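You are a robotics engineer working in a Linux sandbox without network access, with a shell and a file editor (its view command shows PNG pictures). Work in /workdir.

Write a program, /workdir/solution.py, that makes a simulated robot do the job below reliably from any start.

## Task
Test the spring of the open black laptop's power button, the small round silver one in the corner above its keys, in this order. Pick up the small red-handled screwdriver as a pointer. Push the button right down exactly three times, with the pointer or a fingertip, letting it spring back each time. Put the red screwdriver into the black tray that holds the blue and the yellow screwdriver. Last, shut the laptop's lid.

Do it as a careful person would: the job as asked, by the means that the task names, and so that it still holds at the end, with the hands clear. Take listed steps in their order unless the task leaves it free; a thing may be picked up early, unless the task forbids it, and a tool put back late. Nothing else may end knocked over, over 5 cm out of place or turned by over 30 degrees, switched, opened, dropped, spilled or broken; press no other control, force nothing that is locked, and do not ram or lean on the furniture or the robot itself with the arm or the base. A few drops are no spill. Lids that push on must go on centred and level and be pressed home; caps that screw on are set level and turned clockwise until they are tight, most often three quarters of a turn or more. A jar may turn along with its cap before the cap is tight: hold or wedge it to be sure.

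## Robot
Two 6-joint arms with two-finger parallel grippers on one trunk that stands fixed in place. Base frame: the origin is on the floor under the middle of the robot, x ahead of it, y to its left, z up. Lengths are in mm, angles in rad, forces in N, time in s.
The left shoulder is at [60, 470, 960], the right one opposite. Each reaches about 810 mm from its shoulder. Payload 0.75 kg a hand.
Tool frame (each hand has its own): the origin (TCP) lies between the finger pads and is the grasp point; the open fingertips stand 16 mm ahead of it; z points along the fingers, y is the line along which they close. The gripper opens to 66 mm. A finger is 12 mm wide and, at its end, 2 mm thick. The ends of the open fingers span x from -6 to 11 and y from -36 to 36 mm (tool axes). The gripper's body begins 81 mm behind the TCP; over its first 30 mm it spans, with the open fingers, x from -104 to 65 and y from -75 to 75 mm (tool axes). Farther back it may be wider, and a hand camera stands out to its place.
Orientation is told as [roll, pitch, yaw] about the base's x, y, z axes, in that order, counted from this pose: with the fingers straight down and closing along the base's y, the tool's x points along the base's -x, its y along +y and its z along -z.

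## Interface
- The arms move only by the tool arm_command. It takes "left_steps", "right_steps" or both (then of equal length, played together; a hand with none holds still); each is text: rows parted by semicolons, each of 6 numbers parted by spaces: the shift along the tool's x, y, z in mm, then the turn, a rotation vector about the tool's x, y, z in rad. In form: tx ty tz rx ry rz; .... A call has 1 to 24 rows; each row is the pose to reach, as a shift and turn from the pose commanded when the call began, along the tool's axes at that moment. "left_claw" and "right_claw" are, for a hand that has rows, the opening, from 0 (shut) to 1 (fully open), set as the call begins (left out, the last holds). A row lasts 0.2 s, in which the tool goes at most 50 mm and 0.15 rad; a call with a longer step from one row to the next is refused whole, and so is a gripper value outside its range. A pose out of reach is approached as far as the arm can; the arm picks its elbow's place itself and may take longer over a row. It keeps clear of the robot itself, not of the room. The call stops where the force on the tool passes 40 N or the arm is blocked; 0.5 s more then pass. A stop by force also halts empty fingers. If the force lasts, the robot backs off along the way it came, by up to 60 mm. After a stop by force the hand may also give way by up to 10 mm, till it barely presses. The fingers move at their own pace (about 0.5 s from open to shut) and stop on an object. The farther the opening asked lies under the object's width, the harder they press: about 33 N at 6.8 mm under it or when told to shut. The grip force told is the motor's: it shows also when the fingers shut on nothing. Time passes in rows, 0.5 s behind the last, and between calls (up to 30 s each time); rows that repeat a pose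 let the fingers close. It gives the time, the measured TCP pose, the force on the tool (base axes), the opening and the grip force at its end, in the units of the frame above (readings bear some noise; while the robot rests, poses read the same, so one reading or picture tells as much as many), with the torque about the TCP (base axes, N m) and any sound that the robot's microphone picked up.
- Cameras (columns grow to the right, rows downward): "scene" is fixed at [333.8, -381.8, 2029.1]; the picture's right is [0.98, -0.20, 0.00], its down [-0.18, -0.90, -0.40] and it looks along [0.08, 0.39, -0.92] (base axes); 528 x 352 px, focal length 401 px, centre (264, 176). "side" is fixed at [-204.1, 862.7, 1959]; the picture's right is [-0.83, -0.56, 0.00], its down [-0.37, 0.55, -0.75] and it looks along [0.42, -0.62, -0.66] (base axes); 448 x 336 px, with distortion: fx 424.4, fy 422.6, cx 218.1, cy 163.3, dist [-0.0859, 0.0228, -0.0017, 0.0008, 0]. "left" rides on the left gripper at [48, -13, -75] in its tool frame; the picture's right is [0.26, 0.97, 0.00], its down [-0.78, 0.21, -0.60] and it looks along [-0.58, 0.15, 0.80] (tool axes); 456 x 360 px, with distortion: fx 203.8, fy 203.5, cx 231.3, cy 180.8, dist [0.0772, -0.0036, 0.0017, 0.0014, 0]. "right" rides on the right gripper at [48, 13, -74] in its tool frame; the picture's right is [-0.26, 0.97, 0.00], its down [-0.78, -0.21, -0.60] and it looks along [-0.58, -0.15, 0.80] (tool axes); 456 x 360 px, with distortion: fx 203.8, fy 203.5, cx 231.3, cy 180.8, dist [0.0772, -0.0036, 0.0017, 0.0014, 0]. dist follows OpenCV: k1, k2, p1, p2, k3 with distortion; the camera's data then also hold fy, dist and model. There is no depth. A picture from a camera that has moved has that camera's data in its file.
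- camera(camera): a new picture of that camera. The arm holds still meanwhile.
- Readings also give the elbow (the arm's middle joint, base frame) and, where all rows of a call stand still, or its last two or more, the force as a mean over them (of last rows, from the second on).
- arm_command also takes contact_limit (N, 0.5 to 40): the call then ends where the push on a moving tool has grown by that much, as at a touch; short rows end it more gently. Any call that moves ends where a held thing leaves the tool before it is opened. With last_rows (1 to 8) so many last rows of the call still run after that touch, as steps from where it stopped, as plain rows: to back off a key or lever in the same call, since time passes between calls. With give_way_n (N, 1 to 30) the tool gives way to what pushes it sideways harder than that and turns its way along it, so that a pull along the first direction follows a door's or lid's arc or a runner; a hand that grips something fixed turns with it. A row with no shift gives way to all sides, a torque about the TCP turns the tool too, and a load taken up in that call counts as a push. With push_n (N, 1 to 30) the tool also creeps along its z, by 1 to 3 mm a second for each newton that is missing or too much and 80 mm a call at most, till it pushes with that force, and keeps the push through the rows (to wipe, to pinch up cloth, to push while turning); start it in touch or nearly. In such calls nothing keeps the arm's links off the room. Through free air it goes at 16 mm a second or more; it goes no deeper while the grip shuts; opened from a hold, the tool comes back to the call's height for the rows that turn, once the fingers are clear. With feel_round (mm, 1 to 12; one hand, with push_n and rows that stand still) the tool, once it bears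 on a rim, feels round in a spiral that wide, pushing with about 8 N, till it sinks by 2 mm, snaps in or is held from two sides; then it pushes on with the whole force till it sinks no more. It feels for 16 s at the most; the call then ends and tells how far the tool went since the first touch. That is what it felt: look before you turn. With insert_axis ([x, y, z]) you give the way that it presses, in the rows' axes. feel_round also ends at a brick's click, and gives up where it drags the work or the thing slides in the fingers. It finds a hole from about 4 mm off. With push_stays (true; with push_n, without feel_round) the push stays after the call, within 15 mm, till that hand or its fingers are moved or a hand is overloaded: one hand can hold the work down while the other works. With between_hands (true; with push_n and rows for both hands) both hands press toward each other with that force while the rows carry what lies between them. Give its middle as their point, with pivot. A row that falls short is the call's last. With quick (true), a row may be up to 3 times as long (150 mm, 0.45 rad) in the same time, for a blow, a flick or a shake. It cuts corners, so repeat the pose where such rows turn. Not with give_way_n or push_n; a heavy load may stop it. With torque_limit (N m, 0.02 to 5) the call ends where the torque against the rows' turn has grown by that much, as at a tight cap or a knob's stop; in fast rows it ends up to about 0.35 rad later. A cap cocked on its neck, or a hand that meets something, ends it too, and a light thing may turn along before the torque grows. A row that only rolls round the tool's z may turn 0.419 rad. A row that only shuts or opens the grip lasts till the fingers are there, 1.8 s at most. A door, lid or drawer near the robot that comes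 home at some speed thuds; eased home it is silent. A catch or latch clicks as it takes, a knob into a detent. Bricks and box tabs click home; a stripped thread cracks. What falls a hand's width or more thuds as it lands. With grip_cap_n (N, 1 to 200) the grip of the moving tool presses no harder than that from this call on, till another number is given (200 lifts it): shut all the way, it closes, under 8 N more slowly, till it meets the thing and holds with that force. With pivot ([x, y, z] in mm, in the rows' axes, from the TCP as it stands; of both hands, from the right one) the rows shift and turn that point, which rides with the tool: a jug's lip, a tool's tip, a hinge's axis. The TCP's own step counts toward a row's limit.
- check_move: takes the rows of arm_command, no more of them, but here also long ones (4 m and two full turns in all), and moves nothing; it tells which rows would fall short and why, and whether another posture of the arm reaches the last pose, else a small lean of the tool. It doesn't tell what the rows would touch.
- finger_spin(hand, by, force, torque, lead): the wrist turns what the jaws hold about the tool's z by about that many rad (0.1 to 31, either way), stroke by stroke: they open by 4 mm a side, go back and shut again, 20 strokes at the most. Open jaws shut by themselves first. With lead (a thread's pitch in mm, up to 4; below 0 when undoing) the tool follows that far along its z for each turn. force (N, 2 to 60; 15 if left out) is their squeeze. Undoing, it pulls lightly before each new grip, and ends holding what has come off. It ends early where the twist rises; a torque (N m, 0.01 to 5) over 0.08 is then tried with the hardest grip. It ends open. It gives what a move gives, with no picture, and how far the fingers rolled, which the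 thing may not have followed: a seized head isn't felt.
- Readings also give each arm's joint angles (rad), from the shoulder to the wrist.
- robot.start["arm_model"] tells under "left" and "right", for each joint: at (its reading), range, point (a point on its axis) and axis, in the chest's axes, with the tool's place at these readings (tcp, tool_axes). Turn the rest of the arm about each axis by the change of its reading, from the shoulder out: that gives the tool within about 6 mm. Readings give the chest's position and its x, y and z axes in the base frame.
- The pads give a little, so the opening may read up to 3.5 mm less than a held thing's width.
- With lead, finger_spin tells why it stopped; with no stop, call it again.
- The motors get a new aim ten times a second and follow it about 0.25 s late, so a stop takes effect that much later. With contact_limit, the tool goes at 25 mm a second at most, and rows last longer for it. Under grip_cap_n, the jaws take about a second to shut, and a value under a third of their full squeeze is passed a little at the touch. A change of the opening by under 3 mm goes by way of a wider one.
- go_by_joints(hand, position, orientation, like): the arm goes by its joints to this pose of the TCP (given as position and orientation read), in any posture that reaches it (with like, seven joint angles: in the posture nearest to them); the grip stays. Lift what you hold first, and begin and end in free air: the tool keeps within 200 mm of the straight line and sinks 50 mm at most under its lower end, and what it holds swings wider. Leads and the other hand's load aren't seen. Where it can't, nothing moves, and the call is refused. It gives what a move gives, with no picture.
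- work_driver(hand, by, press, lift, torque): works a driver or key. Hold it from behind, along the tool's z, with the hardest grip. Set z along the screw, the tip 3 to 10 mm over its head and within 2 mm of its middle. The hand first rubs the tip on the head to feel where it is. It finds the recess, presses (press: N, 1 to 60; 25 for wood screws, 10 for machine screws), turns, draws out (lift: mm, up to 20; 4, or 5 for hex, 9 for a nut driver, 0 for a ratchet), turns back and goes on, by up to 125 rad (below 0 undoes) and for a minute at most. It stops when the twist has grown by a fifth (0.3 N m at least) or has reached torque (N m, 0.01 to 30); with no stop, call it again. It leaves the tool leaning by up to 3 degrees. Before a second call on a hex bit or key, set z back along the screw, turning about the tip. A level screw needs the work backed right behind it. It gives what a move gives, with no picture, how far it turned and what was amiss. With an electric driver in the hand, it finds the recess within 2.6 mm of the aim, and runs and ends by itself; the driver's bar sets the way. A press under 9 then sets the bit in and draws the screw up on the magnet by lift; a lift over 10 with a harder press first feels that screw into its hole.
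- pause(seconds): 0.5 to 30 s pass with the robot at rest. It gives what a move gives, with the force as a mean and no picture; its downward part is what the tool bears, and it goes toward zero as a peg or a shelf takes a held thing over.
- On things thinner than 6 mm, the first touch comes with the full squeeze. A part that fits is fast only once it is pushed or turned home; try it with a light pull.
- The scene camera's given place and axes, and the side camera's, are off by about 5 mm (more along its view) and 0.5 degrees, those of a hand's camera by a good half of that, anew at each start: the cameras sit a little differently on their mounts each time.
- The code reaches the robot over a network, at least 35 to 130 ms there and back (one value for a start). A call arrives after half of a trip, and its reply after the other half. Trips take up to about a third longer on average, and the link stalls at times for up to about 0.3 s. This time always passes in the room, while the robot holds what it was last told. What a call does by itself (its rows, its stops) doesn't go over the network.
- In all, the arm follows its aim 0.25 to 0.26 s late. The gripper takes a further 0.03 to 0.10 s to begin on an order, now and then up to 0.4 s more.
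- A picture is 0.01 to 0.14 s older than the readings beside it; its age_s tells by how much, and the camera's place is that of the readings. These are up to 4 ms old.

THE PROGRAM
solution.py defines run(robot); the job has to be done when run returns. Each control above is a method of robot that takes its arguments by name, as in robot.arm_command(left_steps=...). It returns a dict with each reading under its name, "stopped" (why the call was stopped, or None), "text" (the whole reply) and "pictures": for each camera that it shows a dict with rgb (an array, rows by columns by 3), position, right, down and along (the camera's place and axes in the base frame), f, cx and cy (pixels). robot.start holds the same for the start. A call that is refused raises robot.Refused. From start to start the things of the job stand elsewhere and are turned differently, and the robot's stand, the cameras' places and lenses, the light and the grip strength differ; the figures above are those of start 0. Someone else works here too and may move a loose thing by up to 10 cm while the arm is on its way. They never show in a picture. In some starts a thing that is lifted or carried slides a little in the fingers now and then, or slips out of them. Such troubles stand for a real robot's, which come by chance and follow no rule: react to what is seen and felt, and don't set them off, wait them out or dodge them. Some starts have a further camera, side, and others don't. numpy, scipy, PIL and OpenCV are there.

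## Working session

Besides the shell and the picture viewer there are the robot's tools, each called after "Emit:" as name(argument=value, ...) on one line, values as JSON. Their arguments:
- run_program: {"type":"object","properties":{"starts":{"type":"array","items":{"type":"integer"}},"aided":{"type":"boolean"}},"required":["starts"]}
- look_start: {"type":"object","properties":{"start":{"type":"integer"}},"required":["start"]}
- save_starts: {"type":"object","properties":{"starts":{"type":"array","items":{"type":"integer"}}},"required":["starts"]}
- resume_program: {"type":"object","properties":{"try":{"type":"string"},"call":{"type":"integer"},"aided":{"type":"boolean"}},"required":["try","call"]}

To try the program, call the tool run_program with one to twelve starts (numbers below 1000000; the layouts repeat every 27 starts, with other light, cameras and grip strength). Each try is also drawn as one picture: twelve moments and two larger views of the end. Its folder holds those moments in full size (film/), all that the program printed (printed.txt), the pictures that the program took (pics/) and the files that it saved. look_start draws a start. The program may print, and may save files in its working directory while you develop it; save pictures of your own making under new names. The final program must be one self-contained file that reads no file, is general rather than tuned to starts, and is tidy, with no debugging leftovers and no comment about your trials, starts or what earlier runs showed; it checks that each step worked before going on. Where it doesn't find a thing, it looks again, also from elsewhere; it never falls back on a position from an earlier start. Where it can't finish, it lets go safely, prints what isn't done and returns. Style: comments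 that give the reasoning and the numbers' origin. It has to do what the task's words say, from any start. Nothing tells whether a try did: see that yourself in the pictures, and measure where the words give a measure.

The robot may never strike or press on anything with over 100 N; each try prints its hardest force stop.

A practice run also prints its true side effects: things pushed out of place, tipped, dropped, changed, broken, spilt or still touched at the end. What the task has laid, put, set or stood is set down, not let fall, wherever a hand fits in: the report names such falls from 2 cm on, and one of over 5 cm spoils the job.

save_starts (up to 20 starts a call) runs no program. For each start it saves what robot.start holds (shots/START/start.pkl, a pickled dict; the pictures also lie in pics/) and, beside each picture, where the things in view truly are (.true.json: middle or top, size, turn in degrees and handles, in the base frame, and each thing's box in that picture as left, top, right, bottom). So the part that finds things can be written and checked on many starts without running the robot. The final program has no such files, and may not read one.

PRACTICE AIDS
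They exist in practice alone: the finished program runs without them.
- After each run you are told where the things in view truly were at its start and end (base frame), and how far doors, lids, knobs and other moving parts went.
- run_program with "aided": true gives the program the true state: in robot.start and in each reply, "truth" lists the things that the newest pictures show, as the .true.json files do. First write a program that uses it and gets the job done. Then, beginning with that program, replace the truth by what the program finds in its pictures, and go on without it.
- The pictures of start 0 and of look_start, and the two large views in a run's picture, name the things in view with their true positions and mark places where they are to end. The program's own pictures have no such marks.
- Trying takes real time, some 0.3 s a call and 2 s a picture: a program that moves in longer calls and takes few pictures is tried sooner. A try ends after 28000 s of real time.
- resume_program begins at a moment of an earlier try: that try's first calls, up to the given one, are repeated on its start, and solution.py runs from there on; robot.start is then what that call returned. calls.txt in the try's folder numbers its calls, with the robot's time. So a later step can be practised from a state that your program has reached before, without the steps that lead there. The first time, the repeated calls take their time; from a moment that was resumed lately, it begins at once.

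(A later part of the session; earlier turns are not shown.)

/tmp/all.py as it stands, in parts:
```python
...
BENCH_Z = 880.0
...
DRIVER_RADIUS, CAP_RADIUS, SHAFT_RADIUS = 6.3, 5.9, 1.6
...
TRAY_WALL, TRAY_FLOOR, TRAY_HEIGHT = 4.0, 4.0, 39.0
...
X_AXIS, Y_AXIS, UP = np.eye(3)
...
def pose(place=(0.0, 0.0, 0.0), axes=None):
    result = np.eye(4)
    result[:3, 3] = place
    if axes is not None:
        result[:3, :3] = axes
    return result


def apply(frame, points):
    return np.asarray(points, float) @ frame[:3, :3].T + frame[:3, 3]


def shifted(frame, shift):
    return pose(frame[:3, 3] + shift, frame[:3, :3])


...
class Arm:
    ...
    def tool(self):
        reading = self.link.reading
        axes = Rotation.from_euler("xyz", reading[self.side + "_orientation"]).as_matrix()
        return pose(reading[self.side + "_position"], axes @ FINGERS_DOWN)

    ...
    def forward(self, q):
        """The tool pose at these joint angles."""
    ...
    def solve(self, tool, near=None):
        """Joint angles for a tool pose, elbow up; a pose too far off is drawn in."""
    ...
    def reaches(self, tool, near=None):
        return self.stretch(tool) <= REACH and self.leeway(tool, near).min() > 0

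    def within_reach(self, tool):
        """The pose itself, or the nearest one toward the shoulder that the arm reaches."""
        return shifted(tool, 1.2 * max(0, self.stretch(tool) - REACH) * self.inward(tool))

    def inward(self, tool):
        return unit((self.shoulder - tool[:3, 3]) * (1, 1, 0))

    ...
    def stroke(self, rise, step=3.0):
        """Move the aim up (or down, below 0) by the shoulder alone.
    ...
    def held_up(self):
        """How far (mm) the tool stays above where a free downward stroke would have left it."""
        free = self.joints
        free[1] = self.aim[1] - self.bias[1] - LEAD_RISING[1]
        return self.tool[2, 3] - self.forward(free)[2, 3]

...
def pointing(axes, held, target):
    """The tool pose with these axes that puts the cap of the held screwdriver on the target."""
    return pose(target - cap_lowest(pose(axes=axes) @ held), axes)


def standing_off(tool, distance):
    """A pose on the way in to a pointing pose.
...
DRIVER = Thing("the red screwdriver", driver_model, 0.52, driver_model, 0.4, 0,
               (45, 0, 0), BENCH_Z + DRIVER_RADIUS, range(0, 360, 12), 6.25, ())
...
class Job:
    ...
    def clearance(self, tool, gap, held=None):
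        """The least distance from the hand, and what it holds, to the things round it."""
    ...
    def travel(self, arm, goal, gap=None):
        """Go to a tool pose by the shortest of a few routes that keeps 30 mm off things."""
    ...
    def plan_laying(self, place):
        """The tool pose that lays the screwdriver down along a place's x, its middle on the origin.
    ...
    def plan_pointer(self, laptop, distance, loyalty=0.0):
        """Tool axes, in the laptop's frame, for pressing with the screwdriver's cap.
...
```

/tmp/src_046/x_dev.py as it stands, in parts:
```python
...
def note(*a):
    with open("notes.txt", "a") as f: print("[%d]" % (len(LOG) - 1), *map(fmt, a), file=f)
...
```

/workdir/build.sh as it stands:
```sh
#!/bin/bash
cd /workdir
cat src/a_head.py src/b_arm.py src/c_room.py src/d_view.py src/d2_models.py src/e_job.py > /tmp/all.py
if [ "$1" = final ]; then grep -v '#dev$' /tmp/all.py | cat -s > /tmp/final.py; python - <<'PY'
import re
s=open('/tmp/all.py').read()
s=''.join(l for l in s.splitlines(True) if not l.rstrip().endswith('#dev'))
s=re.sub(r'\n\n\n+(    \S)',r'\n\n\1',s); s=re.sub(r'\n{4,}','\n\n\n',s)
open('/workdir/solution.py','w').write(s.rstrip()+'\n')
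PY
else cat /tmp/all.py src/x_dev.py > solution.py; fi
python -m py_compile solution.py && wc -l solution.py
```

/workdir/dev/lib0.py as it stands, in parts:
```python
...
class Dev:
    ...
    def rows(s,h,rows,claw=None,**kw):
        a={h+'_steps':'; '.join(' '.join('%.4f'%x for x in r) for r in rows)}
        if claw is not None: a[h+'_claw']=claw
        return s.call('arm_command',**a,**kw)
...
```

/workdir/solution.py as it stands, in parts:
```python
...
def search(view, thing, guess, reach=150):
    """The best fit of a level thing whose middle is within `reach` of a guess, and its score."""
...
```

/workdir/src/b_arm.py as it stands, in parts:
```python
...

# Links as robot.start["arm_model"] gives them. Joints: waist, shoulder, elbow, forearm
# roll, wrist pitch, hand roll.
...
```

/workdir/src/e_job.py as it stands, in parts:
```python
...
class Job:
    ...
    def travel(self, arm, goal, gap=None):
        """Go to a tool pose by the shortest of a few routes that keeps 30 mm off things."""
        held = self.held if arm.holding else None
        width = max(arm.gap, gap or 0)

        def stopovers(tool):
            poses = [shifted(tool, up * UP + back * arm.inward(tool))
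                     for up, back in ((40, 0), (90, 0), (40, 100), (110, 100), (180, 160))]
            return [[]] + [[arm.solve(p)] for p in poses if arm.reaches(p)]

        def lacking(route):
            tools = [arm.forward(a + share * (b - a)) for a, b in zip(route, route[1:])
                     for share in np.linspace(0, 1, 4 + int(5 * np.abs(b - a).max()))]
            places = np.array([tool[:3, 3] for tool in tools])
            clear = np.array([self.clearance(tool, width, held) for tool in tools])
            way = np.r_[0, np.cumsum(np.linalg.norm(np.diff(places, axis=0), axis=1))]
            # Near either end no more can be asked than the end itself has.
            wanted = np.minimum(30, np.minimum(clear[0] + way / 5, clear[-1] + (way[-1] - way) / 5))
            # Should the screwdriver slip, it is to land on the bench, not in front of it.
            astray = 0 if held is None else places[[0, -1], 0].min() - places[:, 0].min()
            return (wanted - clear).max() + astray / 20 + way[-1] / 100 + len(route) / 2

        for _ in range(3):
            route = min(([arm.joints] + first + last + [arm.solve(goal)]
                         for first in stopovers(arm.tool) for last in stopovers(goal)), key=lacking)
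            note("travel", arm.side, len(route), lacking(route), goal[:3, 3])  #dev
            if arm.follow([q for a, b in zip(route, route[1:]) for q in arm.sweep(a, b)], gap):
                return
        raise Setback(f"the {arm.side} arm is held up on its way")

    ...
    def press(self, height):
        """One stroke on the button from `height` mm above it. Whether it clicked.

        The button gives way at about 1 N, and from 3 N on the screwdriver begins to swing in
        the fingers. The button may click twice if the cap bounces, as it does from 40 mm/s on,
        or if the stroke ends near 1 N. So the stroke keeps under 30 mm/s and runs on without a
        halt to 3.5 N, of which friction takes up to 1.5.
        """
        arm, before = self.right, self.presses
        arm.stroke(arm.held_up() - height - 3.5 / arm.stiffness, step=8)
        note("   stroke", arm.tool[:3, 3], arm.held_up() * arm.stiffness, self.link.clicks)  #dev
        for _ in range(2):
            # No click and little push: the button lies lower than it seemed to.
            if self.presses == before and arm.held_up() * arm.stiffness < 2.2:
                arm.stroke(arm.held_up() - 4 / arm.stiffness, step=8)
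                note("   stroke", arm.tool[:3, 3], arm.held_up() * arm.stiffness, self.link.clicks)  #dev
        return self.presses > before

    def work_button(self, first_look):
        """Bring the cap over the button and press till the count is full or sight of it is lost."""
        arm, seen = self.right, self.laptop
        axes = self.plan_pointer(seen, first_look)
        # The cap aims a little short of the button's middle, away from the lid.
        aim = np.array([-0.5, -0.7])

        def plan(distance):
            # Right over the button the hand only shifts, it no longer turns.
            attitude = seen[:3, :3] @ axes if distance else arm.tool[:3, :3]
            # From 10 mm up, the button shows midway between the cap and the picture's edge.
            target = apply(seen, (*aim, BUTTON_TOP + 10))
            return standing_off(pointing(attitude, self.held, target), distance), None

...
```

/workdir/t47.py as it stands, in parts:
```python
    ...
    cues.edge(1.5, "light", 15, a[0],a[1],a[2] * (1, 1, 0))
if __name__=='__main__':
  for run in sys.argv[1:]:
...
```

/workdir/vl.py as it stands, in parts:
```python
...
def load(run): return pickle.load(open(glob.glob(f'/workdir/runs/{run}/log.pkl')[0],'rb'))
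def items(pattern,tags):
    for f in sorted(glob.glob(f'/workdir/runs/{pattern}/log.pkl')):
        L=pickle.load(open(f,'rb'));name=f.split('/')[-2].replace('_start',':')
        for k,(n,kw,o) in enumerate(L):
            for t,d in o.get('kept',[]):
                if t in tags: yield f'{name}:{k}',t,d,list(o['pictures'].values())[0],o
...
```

```bash
cd /workdir && python - <<'E'
import glob,re
tot=0
for f in sorted(glob.glob('runs/0[2-4]*/notes.txt')):
    d=f.split('/')[1]; L=open(f).read().splitlines()
    src=open(f[:-9]+'solution.py').read()
    stress='STRESS' in src or 'class Clumsy' in src or d[:3] in('037','044','045','046')
    picks=sum('shut t=' in l for l in L); tot+=picks*(not stress)
    lap=[l for l in L if 'sight the laptop' in l]
    lx=float(re.search(r'\[\s*(\S+)',lap[0].split('fixed')[-1].split('hand')[-1]).group(1)) if lap else 0
    for i,l in enumerate(L):
        if 'SETBACK' in l and 'slipped' in l:
            tr=[x for x in L[:i] if 'travel' in x or 'homing' in x or 'stroke' in x][-1]
            last=open(f[:-9]+'printed.txt').read()
            print(d,'S' if stress else ' ',l[l.rfind('['):],'btn x %.0f'%lx,'|',tr[:50],'|',L[i-1][:36][-10:],'FLOOR' if 'nowhere' in last else '')
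print(tot)
E
grep -n "WORK_MIDDLE\|LOOKOUTS\|edge" src/c_room.py src/d2_models.py src/a_head.py | head -20; cat src/c_room.py | sed -n 1,68p
```

```text
src/c_room.py:83:    The target shows only 7 degrees from the picture's edge, so for a first look, from
src/d2_models.py:14:            cues.edge(1, "light", 30, points, b - a, points - corners.mean(axis=0))
src/d2_models.py:32:    cues.edge(3, "red", 25, *flanks(BAND_START + 3, BAND_END - 5, DRIVER_RADIUS))
src/d2_models.py:33:    cues.edge(1, "red", 25, *ring(BAND_START, DRIVER_RADIUS))
src/d2_models.py:34:    cues.edge(1, "red", 25, *ring(BAND_END, DRIVER_RADIUS, -1))
src/d2_models.py:35:    cues.edge(1, "light", 30, *ring(CAP_END, DRIVER_RADIUS, -1))
src/d2_models.py:36:    cues.edge(3 if held else 1, "pale", 20, *flanks(2, CAP_END - 1, CAP_RADIUS))
src/d2_models.py:40:        cues.edge(1, "pale", 20, *shaft)
src/d2_models.py:41:        cues.edge(1, "pale", 20, *ring(DRIVER_LENGTH - 2, 0.3, -1))
src/d2_models.py:45:        cues.edge(2, "light", 30, points, X_AXIS, rising, choices=2)
src/d2_models.py:65:def box_edges(eye, frame, low, high, wanted):
src/d2_models.py:66:    """Points on some edges of a box, with the edges' directions and the ways out from them.
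src/d2_models.py:68:    `wanted` picks an edge by its way out and by how many of its two faces the eye sees.
src/d2_models.py:93:    cues.edge(2, "light", 30, *box_edges(cues.eye, pose(), *outer, on_outline))
src/d2_models.py:94:    points, along, outward = box_edges(cues.eye, pose(), *outer, lambda out, _: out[2] > 0)
src/d2_models.py:95:    cues.edge(1, "yellow", 10, points, along, outward * (1, 1, 0))
src/d2_models.py:96:    within = box_edges(cues.eye, pose(), *inner, lambda out, _: out[2] > 0)
src/d2_models.py:97:    points, along, outward = box_edges(cues.eye, pose(), *outer,
src/d2_models.py:100:    cues.edge(rim_weight, "pale", 15, points, along, rising * (1, 1, 0))
src/d2_models.py:167:    The letters repeat every 19 mm; the keyboard's dark right edge and the screen's corner

# ----------------------------------------------------------------------------
# Clearance between the hand and the things on the bench
# ----------------------------------------------------------------------------
def hand_outline(gap):
    """Points on the hand's outline in the tool frame, taken from pictures of it."""
    points = []
    # Each finger widens from its tip to 27 mm either way and 27 mm thick.
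    for share in np.linspace(0, 1, 6):
        across = np.linspace(-3 - 24 * share, 9 + 18 * share, 3)
        out = gap / 2 + 2 + 25 * share
        points += itertools.product(across, (-out, out), [FINGERTIP - 64 * share])
    # The fingers' roots, their rail, the hand camera, the bracket opposite it, and the wrist.
    points += itertools.product((-17, 0, 17), (-gap / 2 - 44, gap / 2 + 44), [-58])
    points += itertools.product((-27, 22), np.linspace(-51, 51, 5), (-76, -100))
    points += itertools.product(np.linspace(-27, 22, 6), (-77, 77), (-76, -88, -100))
    points += itertools.product((45, 65), (-24, 0, 24), (-70, -92))
    points += itertools.product((-60, -90, -116), (-24, 24), (-97, -135))
    points += itertools.product((-38, 38), (-38, 38), (-140, -180, -225))
    return np.array(points, float)


def driver_outline(first=0.0):
    """Points along the screwdriver's axis in its own frame."""
    return np.outer(np.linspace(first, DRIVER_LENGTH, 10), (1, 0, 0))


def box_distance(points, frame, low, high):
    """The least distance from the points to a box; below 0 if one is inside it."""
    local = apply(inverse(frame), points)
    beyond = np.maximum(np.subtract(low, local), local - np.asarray(high))
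    return (np.linalg.norm(np.maximum(beyond, 0), axis=1) + np.minimum(beyond.max(axis=1), 0)).min()


def lid_frame(laptop, angle):
    """Origin on the hinge, -x out along the lid, z out of the lid's back."""
    return laptop @ pose(HINGE, turn(y=angle))


def laptop_distance(points, laptop, lid_angle=LID_OPEN):
    base = box_distance(points, laptop, (DECK_X[0], DECK_Y[0], -25), (DECK_X[1], DECK_Y[1], 0))
    return min(base, box_distance(points, lid_frame(laptop, lid_angle), *LID_BOX))


def tray_distance(points, tray):
    """Distance to the tray's walls, taken 5 mm higher for scraps that lie on the rim."""
    (x, y), top = TRAY_HALF, TRAY_HEIGHT + 5
    walls = [((-x, -y, 0), (x, -y + TRAY_WALL, top)), ((-x, y - TRAY_WALL, 0), (x, y, top)),
             ((-x, -y, 0), (-x + TRAY_WALL, y, top)), ((x - TRAY_WALL, -y, 0), (x, y, top))]
    return min(box_distance(points, tray, low, high) for low, high in walls)


def grip_frame(station, pitch=0.0, roll=0.0, skew=0.0):
    """The tool's pose in the frame of a lying screwdriver, for a grip `station` mm from the cap.

    Without skew the cap is on the hand camera's side. The shut fingers' lowest corner
    (6 mm along, 8 mm across) is on the bench.
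    """
    axes = turn(z=skew) @ turn(x=roll) @ turn(y=pitch) @ FINGERS_DOWN
    depth = (DRIVER_RADIUS - 6 * abs(axes[2, 0]) - 8 * abs(axes[2, 1])) / -axes[2, 2]
    return pose((station, 0, 0), axes) @ pose((0, 0, depth - FINGERTIP))


def cap_lowest(driver):
    """The lowest point of the cap's rim: what touches the button."""
    axis = driver[:3, 0]
    return driver[:3, 3] - (DRIVER_RADIUS - 0.5) * unit(UP - axis * axis[2])
Traceback (most recent call last):
  File "<stdin>", line 9, in <module>
ValueError: could not convert string to float: '2]'
```

View /workdir/runs/049_start523/film.png

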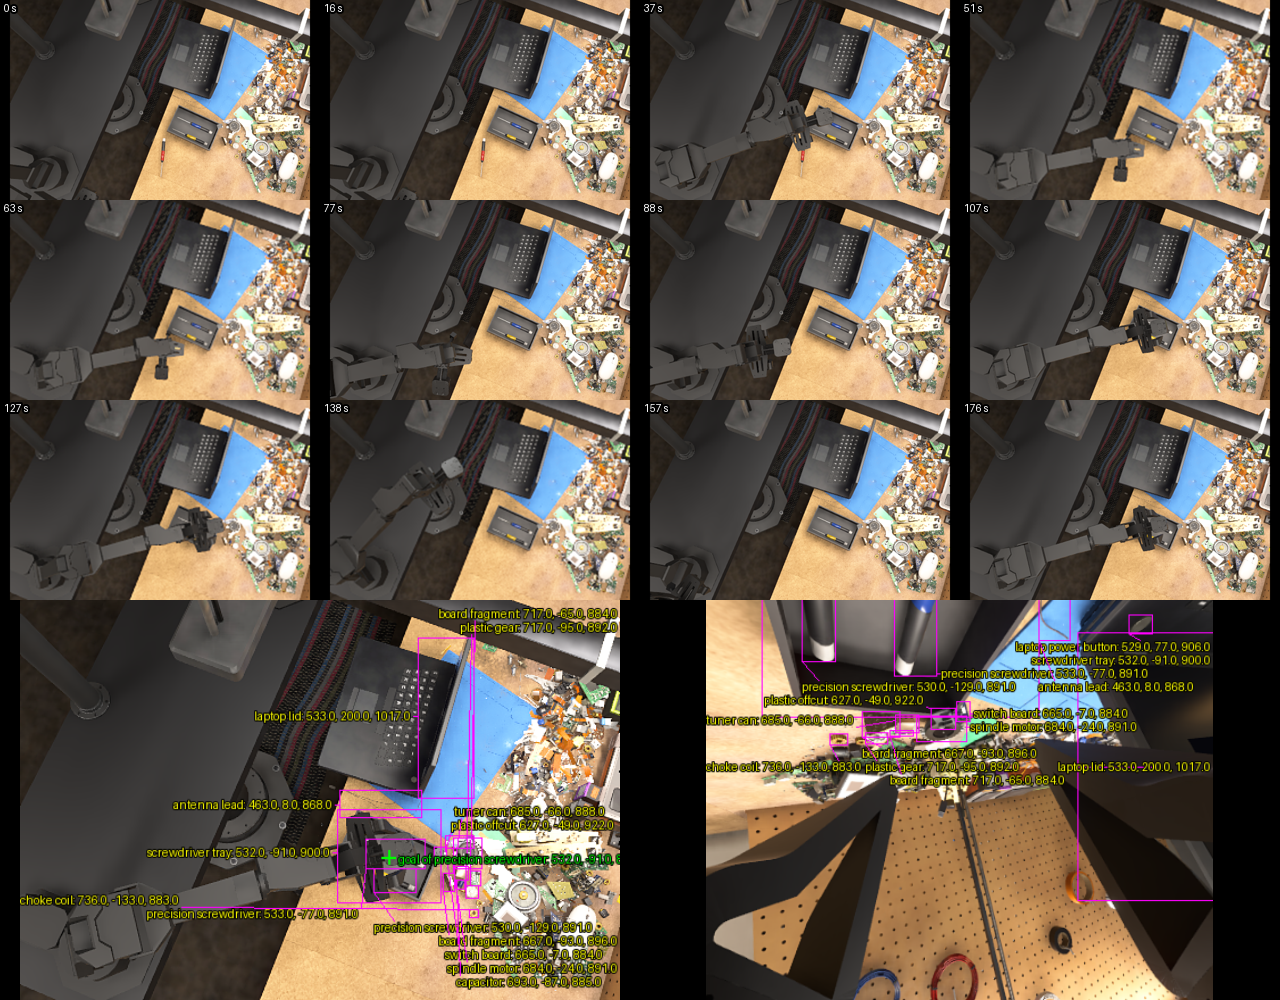

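```bash
cd /workdir && python - <<'E'
import glob,re
tot=0
for f in sorted(glob.glob('runs/0[2-4]*/notes.txt')):
    d=f.split('/')[1]; L=open(f).read().splitlines()
    stress=d[:3] in('037','044','045','046')
    picks=sum('shut t=' in l for l in L); tot+=picks*(not stress)
    lap=[l for l in L if 'sight the laptop' in l]
    lx=float(lap[0][lap[0].rfind('[')+1:].split()[0]) if lap else 0
    for i,l in enumerate(L):
        if 'SETBACK' in l and 'slipped' in l and not stress:
            tr=[x for x in L[:i] if 'travel' in x or 'homing' in x or 'stroke' in x][-1]
            last=open(f[:-9]+'printed.txt').read()
            print(d,l[l.rfind('['):],'btn x %.0f'%lx,'|',tr[:50],'|',L[i-1][:30][-10:],'FLOOR' if 'nowhere' in last else '')
print(tot)
E
cat > t70.py <<'E'
# offline: the carrying routes of logged runs
import sys,glob,pickle,subprocess,numpy as np,os
if not os.path.exists('/tmp/carries.pkl'):
    C={}
    for f in sorted(glob.glob('runs/0[234]*/log.pkl'))[::-1]:
        lay=int(f.split('start')[1].split('/')[0])%27
        if sum(k[0]==lay for k in C)>=2 or f[5:8] in('037','044','045','046'): continue
        try: L=pickle.load(open(f,'rb'))
        except Exception: continue
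        N=open(f[:-7]+'notes.txt').read().splitlines()
        p=[int(l[1:l.index(']')]) for l in N if '] pointer (' in l]
        q=[int(l[1:l.index(']')]) for l in N if 'laying (' in l]
        if not p or not q or 'arm_model' not in L[0][2]: continue
        out=[]
        for call in (p[0],q[-1] if False else [c for c in q if c>p[0]][:1]):
            if isinstance(call,list):
                if not call: continue
                call=call[0]
            reading={}
            for n,kw,o in L[:call+1]: reading.update({k:v for k,v in o.items() if k not in('pictures','kept','snap','truth','text')})
            if 'snap' in L[call][2]: out.append((reading,L[call][2]['snap']))
        if len(out)==2 and all(s['held'] is not None and 'lane' in s for r,s in out): C[(lay,f[5:-8])]=out
    pickle.dump(C,open('/tmp/carries.pkl','wb'))
C=pickle.load(open('/tmp/carries.pkl','rb'))
src=''.join(open('src/%s.py'%n).read() for n in 'a_head b_arm c_room d_view d2_models e_job'.split())
exec(src); note=keep=lambda *a,**k:None
np.set_printoptions(precision=0,suppress=True,linewidth=200)
class R: pass
def restored(reading,snap):
    r=R(); r.start=dict(reading,pictures={'scene':0}); job=Job(r)
    for k,v in snap.items():
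        if k not in('presses','arms'): setattr(job,k,v)
    job.right.holding=True
    return job
def route(job,goal):
    arm=job.right; got=[]
    arm.follow=lambda path,gap=None:(got.extend(path),True)[1]
    job.travel(arm,goal)
    T=[arm.forward(q) for q in [arm.joints]+got]
    mid=np.array([apply(t@job.held,(55,0,0)) for t in T]); edge=job.laptop[0,3]-120
    clear=np.array([job.clearance(t,arm.gap,job.held) for t in T])
    return [len(got),mid[0,0]-edge,mid[-1,0]-edge,mid[:,0].min()-edge,mid[:,0].mean()-edge,mid[:,2].max()-880,mid[:,2].mean()-880,clear[3:-3].min() if len(clear)>6 else 99]
if __name__=='__main__':
    import time; rows=[]; t0=time.time()
    for key in sorted(C):
        job=restored(*C[key][0]); seen=job.laptop
        axes=job.plan_pointer(seen,140)
        a=route(job,job.right.within_reach(standing_off(pointing(seen[:3,:3]@axes,job.held,apply(seen,(0,0,12))),140)))
        job=restored(*C[key][1]); place=job.tray@pose((0,job.lane,TRAY_FLOOR+DRIVER_RADIUS))
        b=route(job,job.right.within_reach(shifted(job.plan_laying(place),100*UP)))
        rows.append(a+b)
        if len(sys.argv)>1: print(key[0],np.array(a),np.array(b))
    print('rows start end minx meanx maxz meanz clear'); A=np.array(rows)
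    for p in (0,10,50,90,100): print(p,np.percentile(A,p,axis=0))
    print(len(rows),time.time()-t0)
E
export OMP_NUM_THREADS=1 OPENBLAS_NUM_THREADS=1; timeout 300 python t70.py v | awk 'NR%2==1 || /^[0-9]+ \[.*\]$/ && !/\] \[/ || /rows/'
```

```text
024_start44 [ 445.8 -446.7 1000. ] btn x 482 | [41] travel right 4 2.74 [ 428.  -148.3  995.4] | n row 10 ( 
029_start219 [ 555.2 -361.6 1025.6] btn x 484 | [26] travel right 4 5.08 [ 439.1 -207.6 1007.9] | n row 9 (r 
029_start220 [ 711.6 -285.   908.2] btn x 518 | [32]    stroke 902.40 8.27 0 [-1.6, -1.0, 7.3] | n row 4 (r 
029_start223 [ 490.6 -382.8 1051. ] btn x 420 | [24] travel right 4 7.93 [ 364.5 -160.1 1008. ] | n row 9 (r 
029_start223 [ 576.9 -360.3  913.8] btn x 420 | [41]    stroke 894.80 6.02 0 [3.0, 1.1, 11.6] | 574.8 -361 
030_start223 [ 590.5 -329.   939.1] btn x 421 | [27] travel right 3 4.73 [ 355.2 -175.  1026. ] | n row 11 ( 
030_start235 [ 427.3 -452.7 1005. ] btn x 435 | [24] travel right 3 -3.76 [ 370.  -231.7 1017.3] | n row 10 ( 
031_start111 [ 649.5 -341.1  914.2] btn x 485 | [29] travel right 4 3.97 [ 416.7 -194.9 1017.7] | n row 1 (r 
032_start114 [ 537.  -252.4 1001.1] btn x 480 | [23] travel right 4 6.31 [ 421.5  -80.7 1026.3] | n row 11 ( 
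032_start121 [ 436.5 -439.4 1017. ] btn x 486 | [23] travel right 3 2.33 [ 419.5 -174.9 1009.6] | n row 8 (r 
034_start142 [ 600.1 -364.7  908.4] btn x 438 | [31] travel right 3 5.79 [ 377.6 -190.4 1020.7] | n row 1 (r 
036_start307 [ 448.5 -208.3  912.5] btn x 522 | [28] travel right 3 9.91 [ 465.2  -28.5 1013.7] | n row 1 (r 
036_start308 [ 438.2 -379.7  998.5] btn x 527 | [29] travel right 3 -0.47 [ 448.3 -168.8 1015.4] | n row 8 (r 
036_start308 [ 440.7 -382.3  911.4] btn x 527 | [44]    stroke 896.70 7.74 0 [-10.1, -1.9, 11.8] |  439.4 -38 
036_start310 [ 431.3 -441.5 1024.7] btn x 468 | [30] travel right 4 1.08 [ 402.4 -179.4 1010.4] | n row 9 (r 
036_start310 [ 468.1 -445.7  958.9] btn x 468 | [51] travel right 4 -0.47 [ 402.3 -180.4 1009.3] | n row 9 (r 
036_start310 [ 461.3 -458.5  913.2] btn x 468 | [66]    stroke 896.30 6.70 0 [-9.6, -0.1, 9.2] |  458.3 -45 
043_start416 [ 477.9 -306.5  993.3] btn x 533 | [32] travel right 3 1.42 [ 461.  -167.4 1016.2] | n row 16 ( 
049_start14 [ 406.3 -305.4 1019.9] btn x 540 | [27] travel right 3 2.69 [ 445.3   11.7 1024. ] | n row 11 ( FLOOR
049_start311 [ 514.9 -124.3 1005.9] btn x 519 | [38] travel right 3 1.02 [ 430.7    5.3 1023.3] | n row 20 ( 
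049_start416 [ 434.2 -259.5  995.3] btn x 533 | [37] travel right 3 -0.50 [ 463.1 -174.9 1008.6] | n row 20 ( FLOOR
049_start519 [ 475.  -236.6  969.3] btn x 494 | [35] travel right 4 8.40 [ 437.9  -73.1 1024.1] | n row 10 ( 
049_start523 [ 365.3 -263.2 1021.2] btn x 521 | [28] travel right 3 9.81 [ 458.3  -35.9 1011.3] | n row 10 ( FLOOR
197
0 [ 26. 244.  56.  56. 130. 136.  78.  42.] [ 43.  52. 106.   5.  33. 131. 122.  66.]
1 [ 18. 120.  60.  60.  96. 147.  93.  29.] [ 27.  61. 151.  22.  61. 145. 133.  57.]
2 [ 21. 193.  65.  65. 110. 155. 117.  31.] [ 26.  68.  94.  -7.  30. 187. 152.  63.]
3 [ 48. 305.  53.  53. 143. 230. 167.  36.] [ 38.  65. 110.  -0.  33. 153. 141.  53.]
4 [ 36. 190.  48.  48.  93. 147. 122.  36.] [ 42.  60.  95.  -6.  24. 150. 138.  47.]
5 [ 31.  89.  64. -13.  43. 195. 128.  35.] [ 27.  60. 145.  18.  57. 155. 141.  58.]
6 [ 52. 166.  66.  65. 131. 244. 161.  34.] [ 25.  71. 121.  15.  53. 159. 146.  56.]
7 [ 51. 271.  62.  62. 171. 240. 143.  33.] [ 26.  65. 163.  35.  70. 150. 138.  58.]
8 [ 64. 158.  54.  54.  76. 149. 124.  33.] [ 26.  68. 136.  24.  56. 150. 136.  57.]
9 [ 19. 119.  48.  48.  99. 150. 109.  60.] [ 28.  65. 136.  17.  56. 156. 140.  52.]
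10 [ 45.  35.  51. -48.   7. 144. 123.  58.] [ 38.  65.  90.  14.  38. 148. 138.  56.]
11 [ 27.  46.  48.  46.  54. 150. 115.  50.] [ 43.  48.  89. -29.  -1. 246. 184.  83.]
12 [ 54. 268.  59.  57. 129. 229. 164.  39.] [ 33.  67.  84.  35.  60. 163. 145.  59.]
13 [ 47. 178.  51.  51.  83. 153. 126.  40.] [ 34.  68.  72. -10.  21. 179. 146.  54.]
14 [ 41.  98.  70.  70.  90. 235. 139.  39.] [ 29.  48.  66. -14.  16. 173. 148.  76.]
15 [ 23. 211.  52.  52. 106. 146. 116.  53.] [ 27.  66. 144.  15.  54. 148. 134.  62.]
16 [ 23. 147.  56.  56. 118. 147. 112.  60.] [ 28.  67. 155.  29.  68. 150. 136.  52.]
17 [ 53.  97.  51.  50.  82. 229. 157.  42.] [ 37.  68.  56. -13.  15. 170. 137.  55.]
18 [ 57. 295.  58.  56. 148. 237. 170.  39.] [ 25.  66. 153.  26.  64. 155. 141.  52.]
19 [ 65.  83.  58.  58.  95. 145. 117.  36.] [ 24.  62. 158.  35.  67. 150. 136.  61.]
20 [ 23. 149.  48.  48. 110. 149. 112.  56.] [ 39.  60.  99.  -7.  25. 150. 138.  51.]
21 [ 35. 188.  53.  53.  85. 150. 125.  42.] [ 27.  69.  81. -15.  22. 152. 140.  61.]
22 [ 54. 230.  58.  57. 150. 231. 135.  34.] [ 37.  68.  43.  -3.  19. 251. 181.  67.]
23 [ 26. 138.  51.  39.  58. 151. 118.  27.] [ 28.  57.  81.  45.  61. 227. 178.  52.]
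24 [ 26. 197.  51.  51.  97. 149. 120.  33.] [ 25.  69. 128.  28.  54. 150. 138.  51.]
25 [ 48. 212.  47.  46.  93. 226. 132.  30.] [ 30.  62. 143.  34.  65. 180. 151.  52.]
26 [ 24.  82.  60.  60.  77. 145. 113.  55.] [ 32.  66. 174.  49.  80. 226. 169.  52.]
rows start end minx meanx maxz meanz clear
0 [ 18.  35.  26. -48.   7. 136.  78.  14.  20.  48.  43. -35.  -1. 131. 120.  37.]
10 [ 22.  82.  48.  44.  59. 144. 109.  33.  24.  57.  67. -14.  16. 148. 134.  50.]
50 [ 36. 165.  55.  54.  93. 150. 123.  39.  30.  65. 106.  15.  54. 156. 141.  57.]
90 [ 55. 276.  62.  61. 141. 239. 164.  55.  43.  69. 158.  45.  70. 227. 169.  66.]
100 [ 65. 307.  70.  70. 173. 244. 191.  69.  47.  78. 184.  66.  86. 251. 184.  83.]
```

```bash
cd /workdir && cp -r src /tmp/src_049 && python - <<'E'
s=open('src/e_job.py').read()
a=s.index("        def stopovers(tool):"); b=s.index("            note(\"travel\"")
new='''        def stopovers(tool, shifts):
            poses = [shifted(tool, up * UP + back * arm.inward(tool)) for up, back in shifts]
            return [[]] + [[arm.solve(p)] for p in poses if arm.reaches(p)]

        def routes():
            near_ends = (40, 0), (90, 0), (40, 100), (110, 100), (180, 160)
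            # Even joint moves bow toward the robot; a load is led out over the bench instead.
            midway = [(up, back) for up in (0, 40) for back in (-40, -80, -130) if held is not None]
            for first in stopovers(arm.tool, near_ends):
                for last in stopovers(goal, near_ends):
                    setting_off, arriving = [arm.joints] + first, last + [arm.solve(goal)]
                    for between in stopovers(arm.forward((setting_off[-1] + arriving[0]) / 2), midway):
                        yield setting_off + between + arriving

        def drop_risk(tools, way):
            """Should the screwdriver slip, it is to fall a short way, and well onto the bench."""
            middles = np.array([apply(tool @ held, DRIVER.middle) for tool in tools])
            # The bench is sure to come as near as the tray's and the laptop's button.
            astray = np.maximum(0, min(self.tray[0, 3], self.laptop[0, 3]) - middles[:, 0])
            # Weighed so that 100 mm of the way count as 1 mm of clearance if they run 20 mm
            # astray, or 100 mm high.
            return np.diff(way) @ (astray / 2000 + (middles[:, 2] - BENCH_Z) / 10000)[1:]

        def lacking(route):
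            tools = [arm.forward(a + share * (b - a)) for a, b in zip(route, route[1:])
                     for share in np.linspace(0, 1, 4 + int(5 * np.abs(b - a).max()))]
            places = np.array([tool[:3, 3] for tool in tools])
            clear = np.array([self.clearance(tool, width, held) for tool in tools])
            way = np.r_[0, np.cumsum(np.linalg.norm(np.diff(places, axis=0), axis=1))]
            # Near either end no more can be asked than the end itself has.
            wanted = np.minimum(30, np.minimum(clear[0] + way / 5, clear[-1] + (way[-1] - way) / 5))
            risk = 0 if held is None else drop_risk(tools, way)
            return (wanted - clear).max() + risk + way[-1] / 100 + len(route) / 2

        for _ in range(3):
            route = min(routes(), key=lacking)
'''
open('src/e_job.py','w').write(s[:a]+new+s[b:])
E
grep -n "^DRIVER = \|^DRIVER=" -A3 src/*.py; export OMP_NUM_THREADS=1 OPENBLAS_NUM_THREADS=1; sed -i "s/for key in sorted(C):/for key in sorted(C)[::2]:/" t70.py; timeout 500 python t70.py v
```

```text
src/d2_models.py:201:DRIVER = Thing("the red screwdriver", driver_model, 0.52, driver_model, 0.4, 0,
src/d2_models.py-202-               (45, 0, 0), BENCH_Z + DRIVER_RADIUS, range(0, 360, 12), 6.25, ())
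src/d2_models.py-203-TRAY = Thing("the tray", tray_model, 0.48, walls_model, 0.26, 0.8,
src/d2_models.py-204-             (0, 0, 0), BENCH_Z, range(-90, 90, 10), 10, ())
0 [ 28. 244.  56.  56. 139. 136.  79.  41.] [ 43.  52. 106.   5.  33. 131. 122.  66.]
1 [ 18. 120.  60.  60.  96. 147.  93.  29.] [ 27.  61. 151.  22.  61. 145. 133.  57.]
2 [ 21. 193.  65.  65. 110. 155. 117.  31.] [ 26.  68.  94.  -7.  30. 187. 152.  63.]
3 [ 48. 305.  53.  53. 143. 230. 167.  36.] [ 38.  65. 110.  -0.  33. 153. 141.  53.]
4 [ 36. 190.  48.  48.  93. 147. 122.  36.] [ 42.  60.  95.  -6.  24. 150. 138.  47.]
5 [ 32.  89.  64.  64.  92. 245. 172.  33.] [ 27.  60. 145.  18.  57. 155. 141.  58.]
6 [ 52. 166.  66.  65. 131. 244. 161.  34.] [ 25.  71. 121.  15.  53. 159. 146.  56.]
7 [ 51. 271.  62.  62. 171. 240. 143.  33.] [ 26.  65. 163.  35.  70. 150. 138.  58.]
8 [ 64. 158.  54.  54.  76. 149. 124.  33.] [ 19.  68. 136.  65.  90. 141. 121.  41.]
9 [ 22. 119.  48.  48. 114. 151. 107.  36.] [ 28.  65. 136.  17.  56. 156. 140.  52.]
10 [ 43.  35.  51.  35.  47. 144. 113.  34.] [ 38.  65.  90.  14.  38. 148. 138.  56.]
11 [ 27.  46.  48.  46.  54. 150. 115.  50.] [ 41.  48.  89.  -6.  19. 156. 143.  61.]
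12 [ 54. 268.  59.  57. 129. 229. 164.  39.] [ 33.  67.  84.  35.  60. 163. 145.  59.]
13 [ 47. 178.  51.  51.  83. 153. 126.  40.] [ 34.  68.  72. -10.  21. 179. 146.  54.]
14 [ 39.  98.  70.  70. 105. 235. 148.  35.] [ 29.  48.  66. -14.  16. 173. 148.  76.]
15 [ 21. 211.  52.  52. 150. 151. 114.  55.] [ 21.  66. 144.  54.  86. 143. 119.  49.]
16 [ 23. 147.  56.  56. 118. 147. 112.  60.] [ 28.  67. 155.  29.  68. 150. 136.  52.]
17 [ 53.  97.  51.  50.  82. 229. 157.  42.] [ 37.  68.  56. -13.  15. 170. 137.  55.]
18 [ 57. 295.  58.  56. 148. 237. 170.  39.] [ 25.  66. 153.  26.  64. 155. 141.  52.]
19 [ 65.  83.  58.  58.  95. 145. 117.  36.] [ 24.  62. 158.  35.  67. 150. 136.  61.]
20 [ 23. 149.  48.  48. 110. 149. 112.  56.] [ 41.  60.  99.  11.  32. 151. 139.  51.]
21 [ 35. 188.  53.  53.  85. 150. 125.  42.] [ 23.  69.  81. -12.  28. 186. 153.  69.]
22 [ 54. 230.  58.  57. 150. 231. 135.  34.] [ 38.  68.  43. -16.  10. 181. 145.  58.]
23 [ 24. 138.  51.  51. 102. 148. 112.  31.] [ 23.  57.  81.  46.  58. 227. 170.  50.]
24 [ 26. 197.  51.  51.  97. 149. 120.  33.] [ 19.  69. 128.  69.  90. 143. 123.  37.]
25 [ 48. 212.  47.  46.  93. 226. 132.  30.] [ 30.  62. 143.  34.  65. 180. 151.  52.]
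26 [ 27.  82.  60.  60. 107. 154. 112.  39.] [ 30.  66. 174.  23.  72. 168. 145.  54.]
rows start end minx meanx maxz meanz clear
0 [ 18.  35.  47.  35.  47. 136.  79.  29.  19.  48.  43. -16.  10. 131. 119.  37.]
10 [ 22.  82.  48.  47.  80. 146. 110.  31.  22.  55.  70. -12.  17. 143. 122.  48.]
50 [ 36. 166.  54.  54. 105. 151. 122.  36.  28.  65. 110.  17.  56. 155. 141.  55.]
90 [ 55. 269.  65.  65. 149. 238. 165.  52.  41.  69. 156.  49.  78. 183. 152.  64.]
100 [ 65. 305.  70.  70. 171. 245. 172.  60.  43.  71. 174.  69.  90. 227. 170.  76.]
27 161.9923152923584
```

```bash
cd /workdir && python - <<'E'
s=open('src/e_job.py').read()
def rep(a,b):
    global s
    assert s.count(a)==1,a
    s=s.replace(a,b)
rep('''            # The bench is sure to come as near as the tray's and the laptop's button.
            astray = np.maximum(0, min(self.tray[0, 3], self.laptop[0, 3]) - middles[:, 0])
            # Weighed so that 100 mm of the way count as 1 mm of clearance if they run 20 mm
            # astray, or 100 mm high.
            return np.diff(way) @ (astray / 2000 + (middles[:, 2] - BENCH_Z) / 10000)[1:]
''','''            # The bench is sure to come as near as the tray's middle and the laptop's button.
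            astray = np.maximum(0, min(self.tray[0, 3], self.laptop[0, 3]) - middles[:, 0])
            # 100 mm of the way weigh as 1 mm of clearance if they run 45 mm astray or 100 mm high.
            return np.diff(way) @ ((astray / 45) ** 2 + (middles[:, 2] - BENCH_Z) / 100)[1:] / 100
''')
rep('''            risk = 0 if held is None else drop_risk(tools, way)
            return (wanted - clear).max() + risk + way[-1] / 100 + len(route) / 2
''','''            lack = (wanted - clear).max()
            if held is not None:
                # More than 10 mm to spare is not worth a riskier way.
                lack = max(lack, -10) + drop_risk(tools, way)
            return lack + way[-1] / 100 + len(route) / 2
''')
rep('''                    for between in stopovers(arm.forward((setting_off[-1] + arriving[0]) / 2), midway):
''','''                    halfway = arm.forward((setting_off[-1] + arriving[0]) / 2)
                    for between in stopovers(halfway, midway):
''')
a=s.index('''        the fingers. The button may click twice if the cap bounces'''); b=s.index('''        note("   stroke", arm.tool[:3, 3], arm.held_up() * arm.stiffness''')
s=s[:a]+'''        the fingers. The button may click twice if the cap bounces, as it does from 50 mm/s on,
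        or if the stroke ends near 1 N. So the last 5 mm go at 15 mm/s, and the stroke runs on
        without a halt to 3.5 N, of which friction takes up to 1.5.
        """
        arm, before = self.right, self.presses
        touch = arm.tool[2, 3] - height
        arm.stroke(arm.held_up() - height + 5, step=12)
        arm.stroke(arm.held_up() + touch - arm.tool[2, 3] - 3.5 / arm.stiffness)
'''+s[b:]
rep("arm.stroke(arm.held_up() - 4 / arm.stiffness, step=8)","arm.stroke(arm.held_up() - 4 / arm.stiffness)")
rep("aim = np.array([-0.5, -0.7])","aim = np.array([-0.5, 0.0])")
open('src/e_job.py','w').write(s)
E
export OMP_NUM_THREADS=1 OPENBLAS_NUM_THREADS=1; sed -i "s/sorted(C)\[::2\]/sorted(C)[1::2]/" t70.py; timeout 500 python t70.py v; sed -n '/def press(self/,/return self.presses > before/p' src/e_job.py
```

```text
0 [ 22. 229.  59.  59. 133. 150.  81.  43.] [ 36.  57. 105.  27.  46. 140. 128.  58.]
1 [ 15. 113.  47.  47.  91. 150.  91.  33.] [ 26.  65. 153.  27.  65. 146. 133.  59.]
2 [ 31. 164.  56.  56. 125. 147. 117.  47.] [ 21.  70.  93.  31.  59. 151. 127.  43.]
3 [ 49. 302.  60.  60. 161. 241. 184.  36.] [ 41.  66. 111.  18.  39. 153. 141.  47.]
4 [ 43. 192.  52.  52.  87. 149. 123.  47.] [ 44.  60. 101.  16.  36. 145. 132.  41.]
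5 [ 34. 136.  58.  58. 109. 237. 173.  30.] [ 26.  65. 144.  23.  60. 159. 144.  57.]
6 [ 54. 165.  66.  66.  92. 244. 132.  36.] [ 35.  78.  91.   9.  37. 156. 143.  46.]
7 [ 51. 287.  55.  54. 173. 238. 147.  35.] [ 20.  68. 163.  65.  98. 142. 122.  41.]
8 [ 64. 161.  54.  54.  79. 149. 123.  33.] [ 18.  67. 132.  64.  89. 138. 120.  43.]
9 [ 20. 137.  52.  52. 113. 144.  91.  33.] [ 29.  55. 143.  28.  60. 176. 150.  60.]
10 [ 28.  55.  26.  26.  64. 148. 107.  18.] [ 46.  56.  95. -16.  24. 167. 130.  38.]
11 [ 30.  55.  43.  43.  51. 146. 116.  46.] [ 42.  63.  90.   1.  32. 154. 142.  39.]
12 [ 55. 277.  59.  58. 132. 229. 162.  40.] [ 30.  66.  92.  40.  62. 143. 120.  46.]
13 [ 46. 195.  54.  54.  94. 154. 128.  34.] [ 34.  64.  77. -11.  23. 177. 146.  50.]
14 [ 48. 107.  56.  56.  85. 144. 116.  36.] [ 40.  61.  56. -27.   8. 194. 153.  43.]
15 [ 25. 230.  56.  56. 118. 151. 118.  49.] [ 21.  69. 146.  60.  90. 144. 121.  48.]
17 [ 50.  89.  50.  50.  83. 151. 122.  36.] [ 35.  58.  58.  14.  38. 139. 120.  37.]
18 [ 54. 307.  62.  61. 163. 243. 138.  29.] [ 44.  66. 113.  15.  43. 179. 155.  41.]
19 [ 23. 111.  59.  59. 107. 148. 107.  38.] [ 24.  61. 184.  45.  83. 150. 139.  59.]
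20 [ 27. 159.  51.  51.  81. 147.  98.  30.] [ 37.  63.  99. -11.  30. 178. 146.  36.]
21 [ 36. 200.  51.  51.  90. 149. 124.  36.] [ 19.  67.  80.  38.  59. 151. 132.  46.]
22 [ 63. 188.  58.  57. 132. 230. 143.  40.] [ 39.  69.  57.  17.  44. 170. 133.  43.]
23 [ 23. 132.  56.  56. 101. 147. 113.  36.] [ 24.  62.  82.  45.  61. 213. 162.  37.]
24 [ 26. 193.  50.  50.  98. 148. 118.  69.] [ 20.  62. 121.  58.  79. 140. 122.  45.]
25 [ 39. 219.  47.  46. 116. 240. 177.  34.] [ 26.  67. 158.  32.  69. 154. 141.  57.]
26 [ 25.  82.  60.  60.  92. 152. 111.  49.] [ 32.  67. 170.  50.  78. 183. 153.  42.]
rows start end minx meanx maxz meanz clear
0 [ 15.  55.  26.  26.  51. 144.  81.  18.  18.  55.  56. -27.   8. 138. 120.  36.]
10 [ 22.  85.  47.  47.  80. 147.  95.  30.  20.  57.  67. -11.  27. 140. 121.  37.]
50 [ 35. 164.  55.  55.  99. 150. 120.  36.  31.  65. 103.  27.  59. 154. 136.  44.]
90 [ 54. 282.  60.  60. 147. 240. 168.  48.  43.  69. 160.  59.  86. 181. 153.  58.]
100 [ 64. 307.  66.  66. 173. 244. 184.  69.  46.  78. 184.  65.  98. 213. 162.  60.]
26 148.3051528930664
    def press(self, height):
        """One stroke on the button from `height` mm above it. Whether it clicked.

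        The button gives way at about 1 N, and from 3 N on the screwdriver begins to swing in
        the fingers. The button may click twice if the cap bounces, as it does from 50 mm/s on,
        or if the stroke ends near 1 N. So the last 5 mm go at 15 mm/s, and the stroke runs on
        without a halt to 3.5 N, of which friction takes up to 1.5.
        """
        arm, before = self.right, self.presses
        touch = arm.tool[2, 3] - height
        arm.stroke(arm.held_up() - height + 5, step=12)
        arm.stroke(arm.held_up() + touch - arm.tool[2, 3] - 3.5 / arm.stiffness)
        note("   stroke", arm.tool[:3, 3], arm.held_up() * arm.stiffness, self.link.clicks)  #dev
        for _ in range(2):
            # No click and little push: the button lies lower than it seemed to.
            if self.presses == before and arm.held_up() * arm.stiffness < 2.2:
                arm.stroke(arm.held_up() - 4 / arm.stiffness)
                note("   stroke", arm.tool[:3, 3], arm.held_up() * arm.stiffness, self.link.clicks)  #dev
        return self.presses > before
```

```bash
cd /workdir && ./build.sh final && awk 'length>100' solution.py; grep -nE "note\(|keep\(|#dev|pickle|truth" solution.py; python -m pyflakes solution.py 2>/dev/null; cp solution.py /tmp/final_050.py; cp -r src /tmp/src_050; sed -n '/def travel/,/held up on its way/p' solution.py
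```

```text
1655 solution.py
    def travel(self, arm, goal, gap=None):
        """Go to a tool pose by the shortest of a few routes that keeps 30 mm off things."""
        held = self.held if arm.holding else None
        width = max(arm.gap, gap or 0)

        def stopovers(tool, shifts):
            poses = [shifted(tool, up * UP + back * arm.inward(tool)) for up, back in shifts]
            return [[]] + [[arm.solve(p)] for p in poses if arm.reaches(p)]

        def routes():
            near_ends = (40, 0), (90, 0), (40, 100), (110, 100), (180, 160)
            # Even joint moves bow toward the robot; a load is led out over the bench instead.
            midway = [(up, back) for up in (0, 40) for back in (-40, -80, -130) if held is not None]
            for first in stopovers(arm.tool, near_ends):
                for last in stopovers(goal, near_ends):
                    setting_off, arriving = [arm.joints] + first, last + [arm.solve(goal)]
                    halfway = arm.forward((setting_off[-1] + arriving[0]) / 2)
                    for between in stopovers(halfway, midway):
                        yield setting_off + between + arriving

        def drop_risk(tools, way):
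            """Should the screwdriver slip, it is to fall a short way, and well onto the bench."""
            middles = np.array([apply(tool @ held, DRIVER.middle) for tool in tools])
            # The bench is sure to come as near as the tray's middle and the laptop's button.
            astray = np.maximum(0, min(self.tray[0, 3], self.laptop[0, 3]) - middles[:, 0])
            # 100 mm of the way weigh as 1 mm of clearance if they run 45 mm astray or 100 mm high.
            return np.diff(way) @ ((astray / 45) ** 2 + (middles[:, 2] - BENCH_Z) / 100)[1:] / 100

        def lacking(route):
            tools = [arm.forward(a + share * (b - a)) for a, b in zip(route, route[1:])
                     for share in np.linspace(0, 1, 4 + int(5 * np.abs(b - a).max()))]
            places = np.array([tool[:3, 3] for tool in tools])
            clear = np.array([self.clearance(tool, width, held) for tool in tools])
            way = np.r_[0, np.cumsum(np.linalg.norm(np.diff(places, axis=0), axis=1))]
            # Near either end no more can be asked than the end itself has.
            wanted = np.minimum(30, np.minimum(clear[0] + way / 5, clear[-1] + (way[-1] - way) / 5))
            lack = (wanted - clear).max()
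            if held is not None:
                # More than 10 mm to spare is not worth a riskier way.
                lack = max(lack, -10) + drop_risk(tools, way)
            return lack + way[-1] / 100 + len(route) / 2

        for _ in range(3):
            route = min(routes(), key=lacking)
            if arm.follow([q for a, b in zip(route, route[1:]) for q in arm.sweep(a, b)], gap):
                return
        raise Setback(f"the {arm.side} arm is held up on its way")
```

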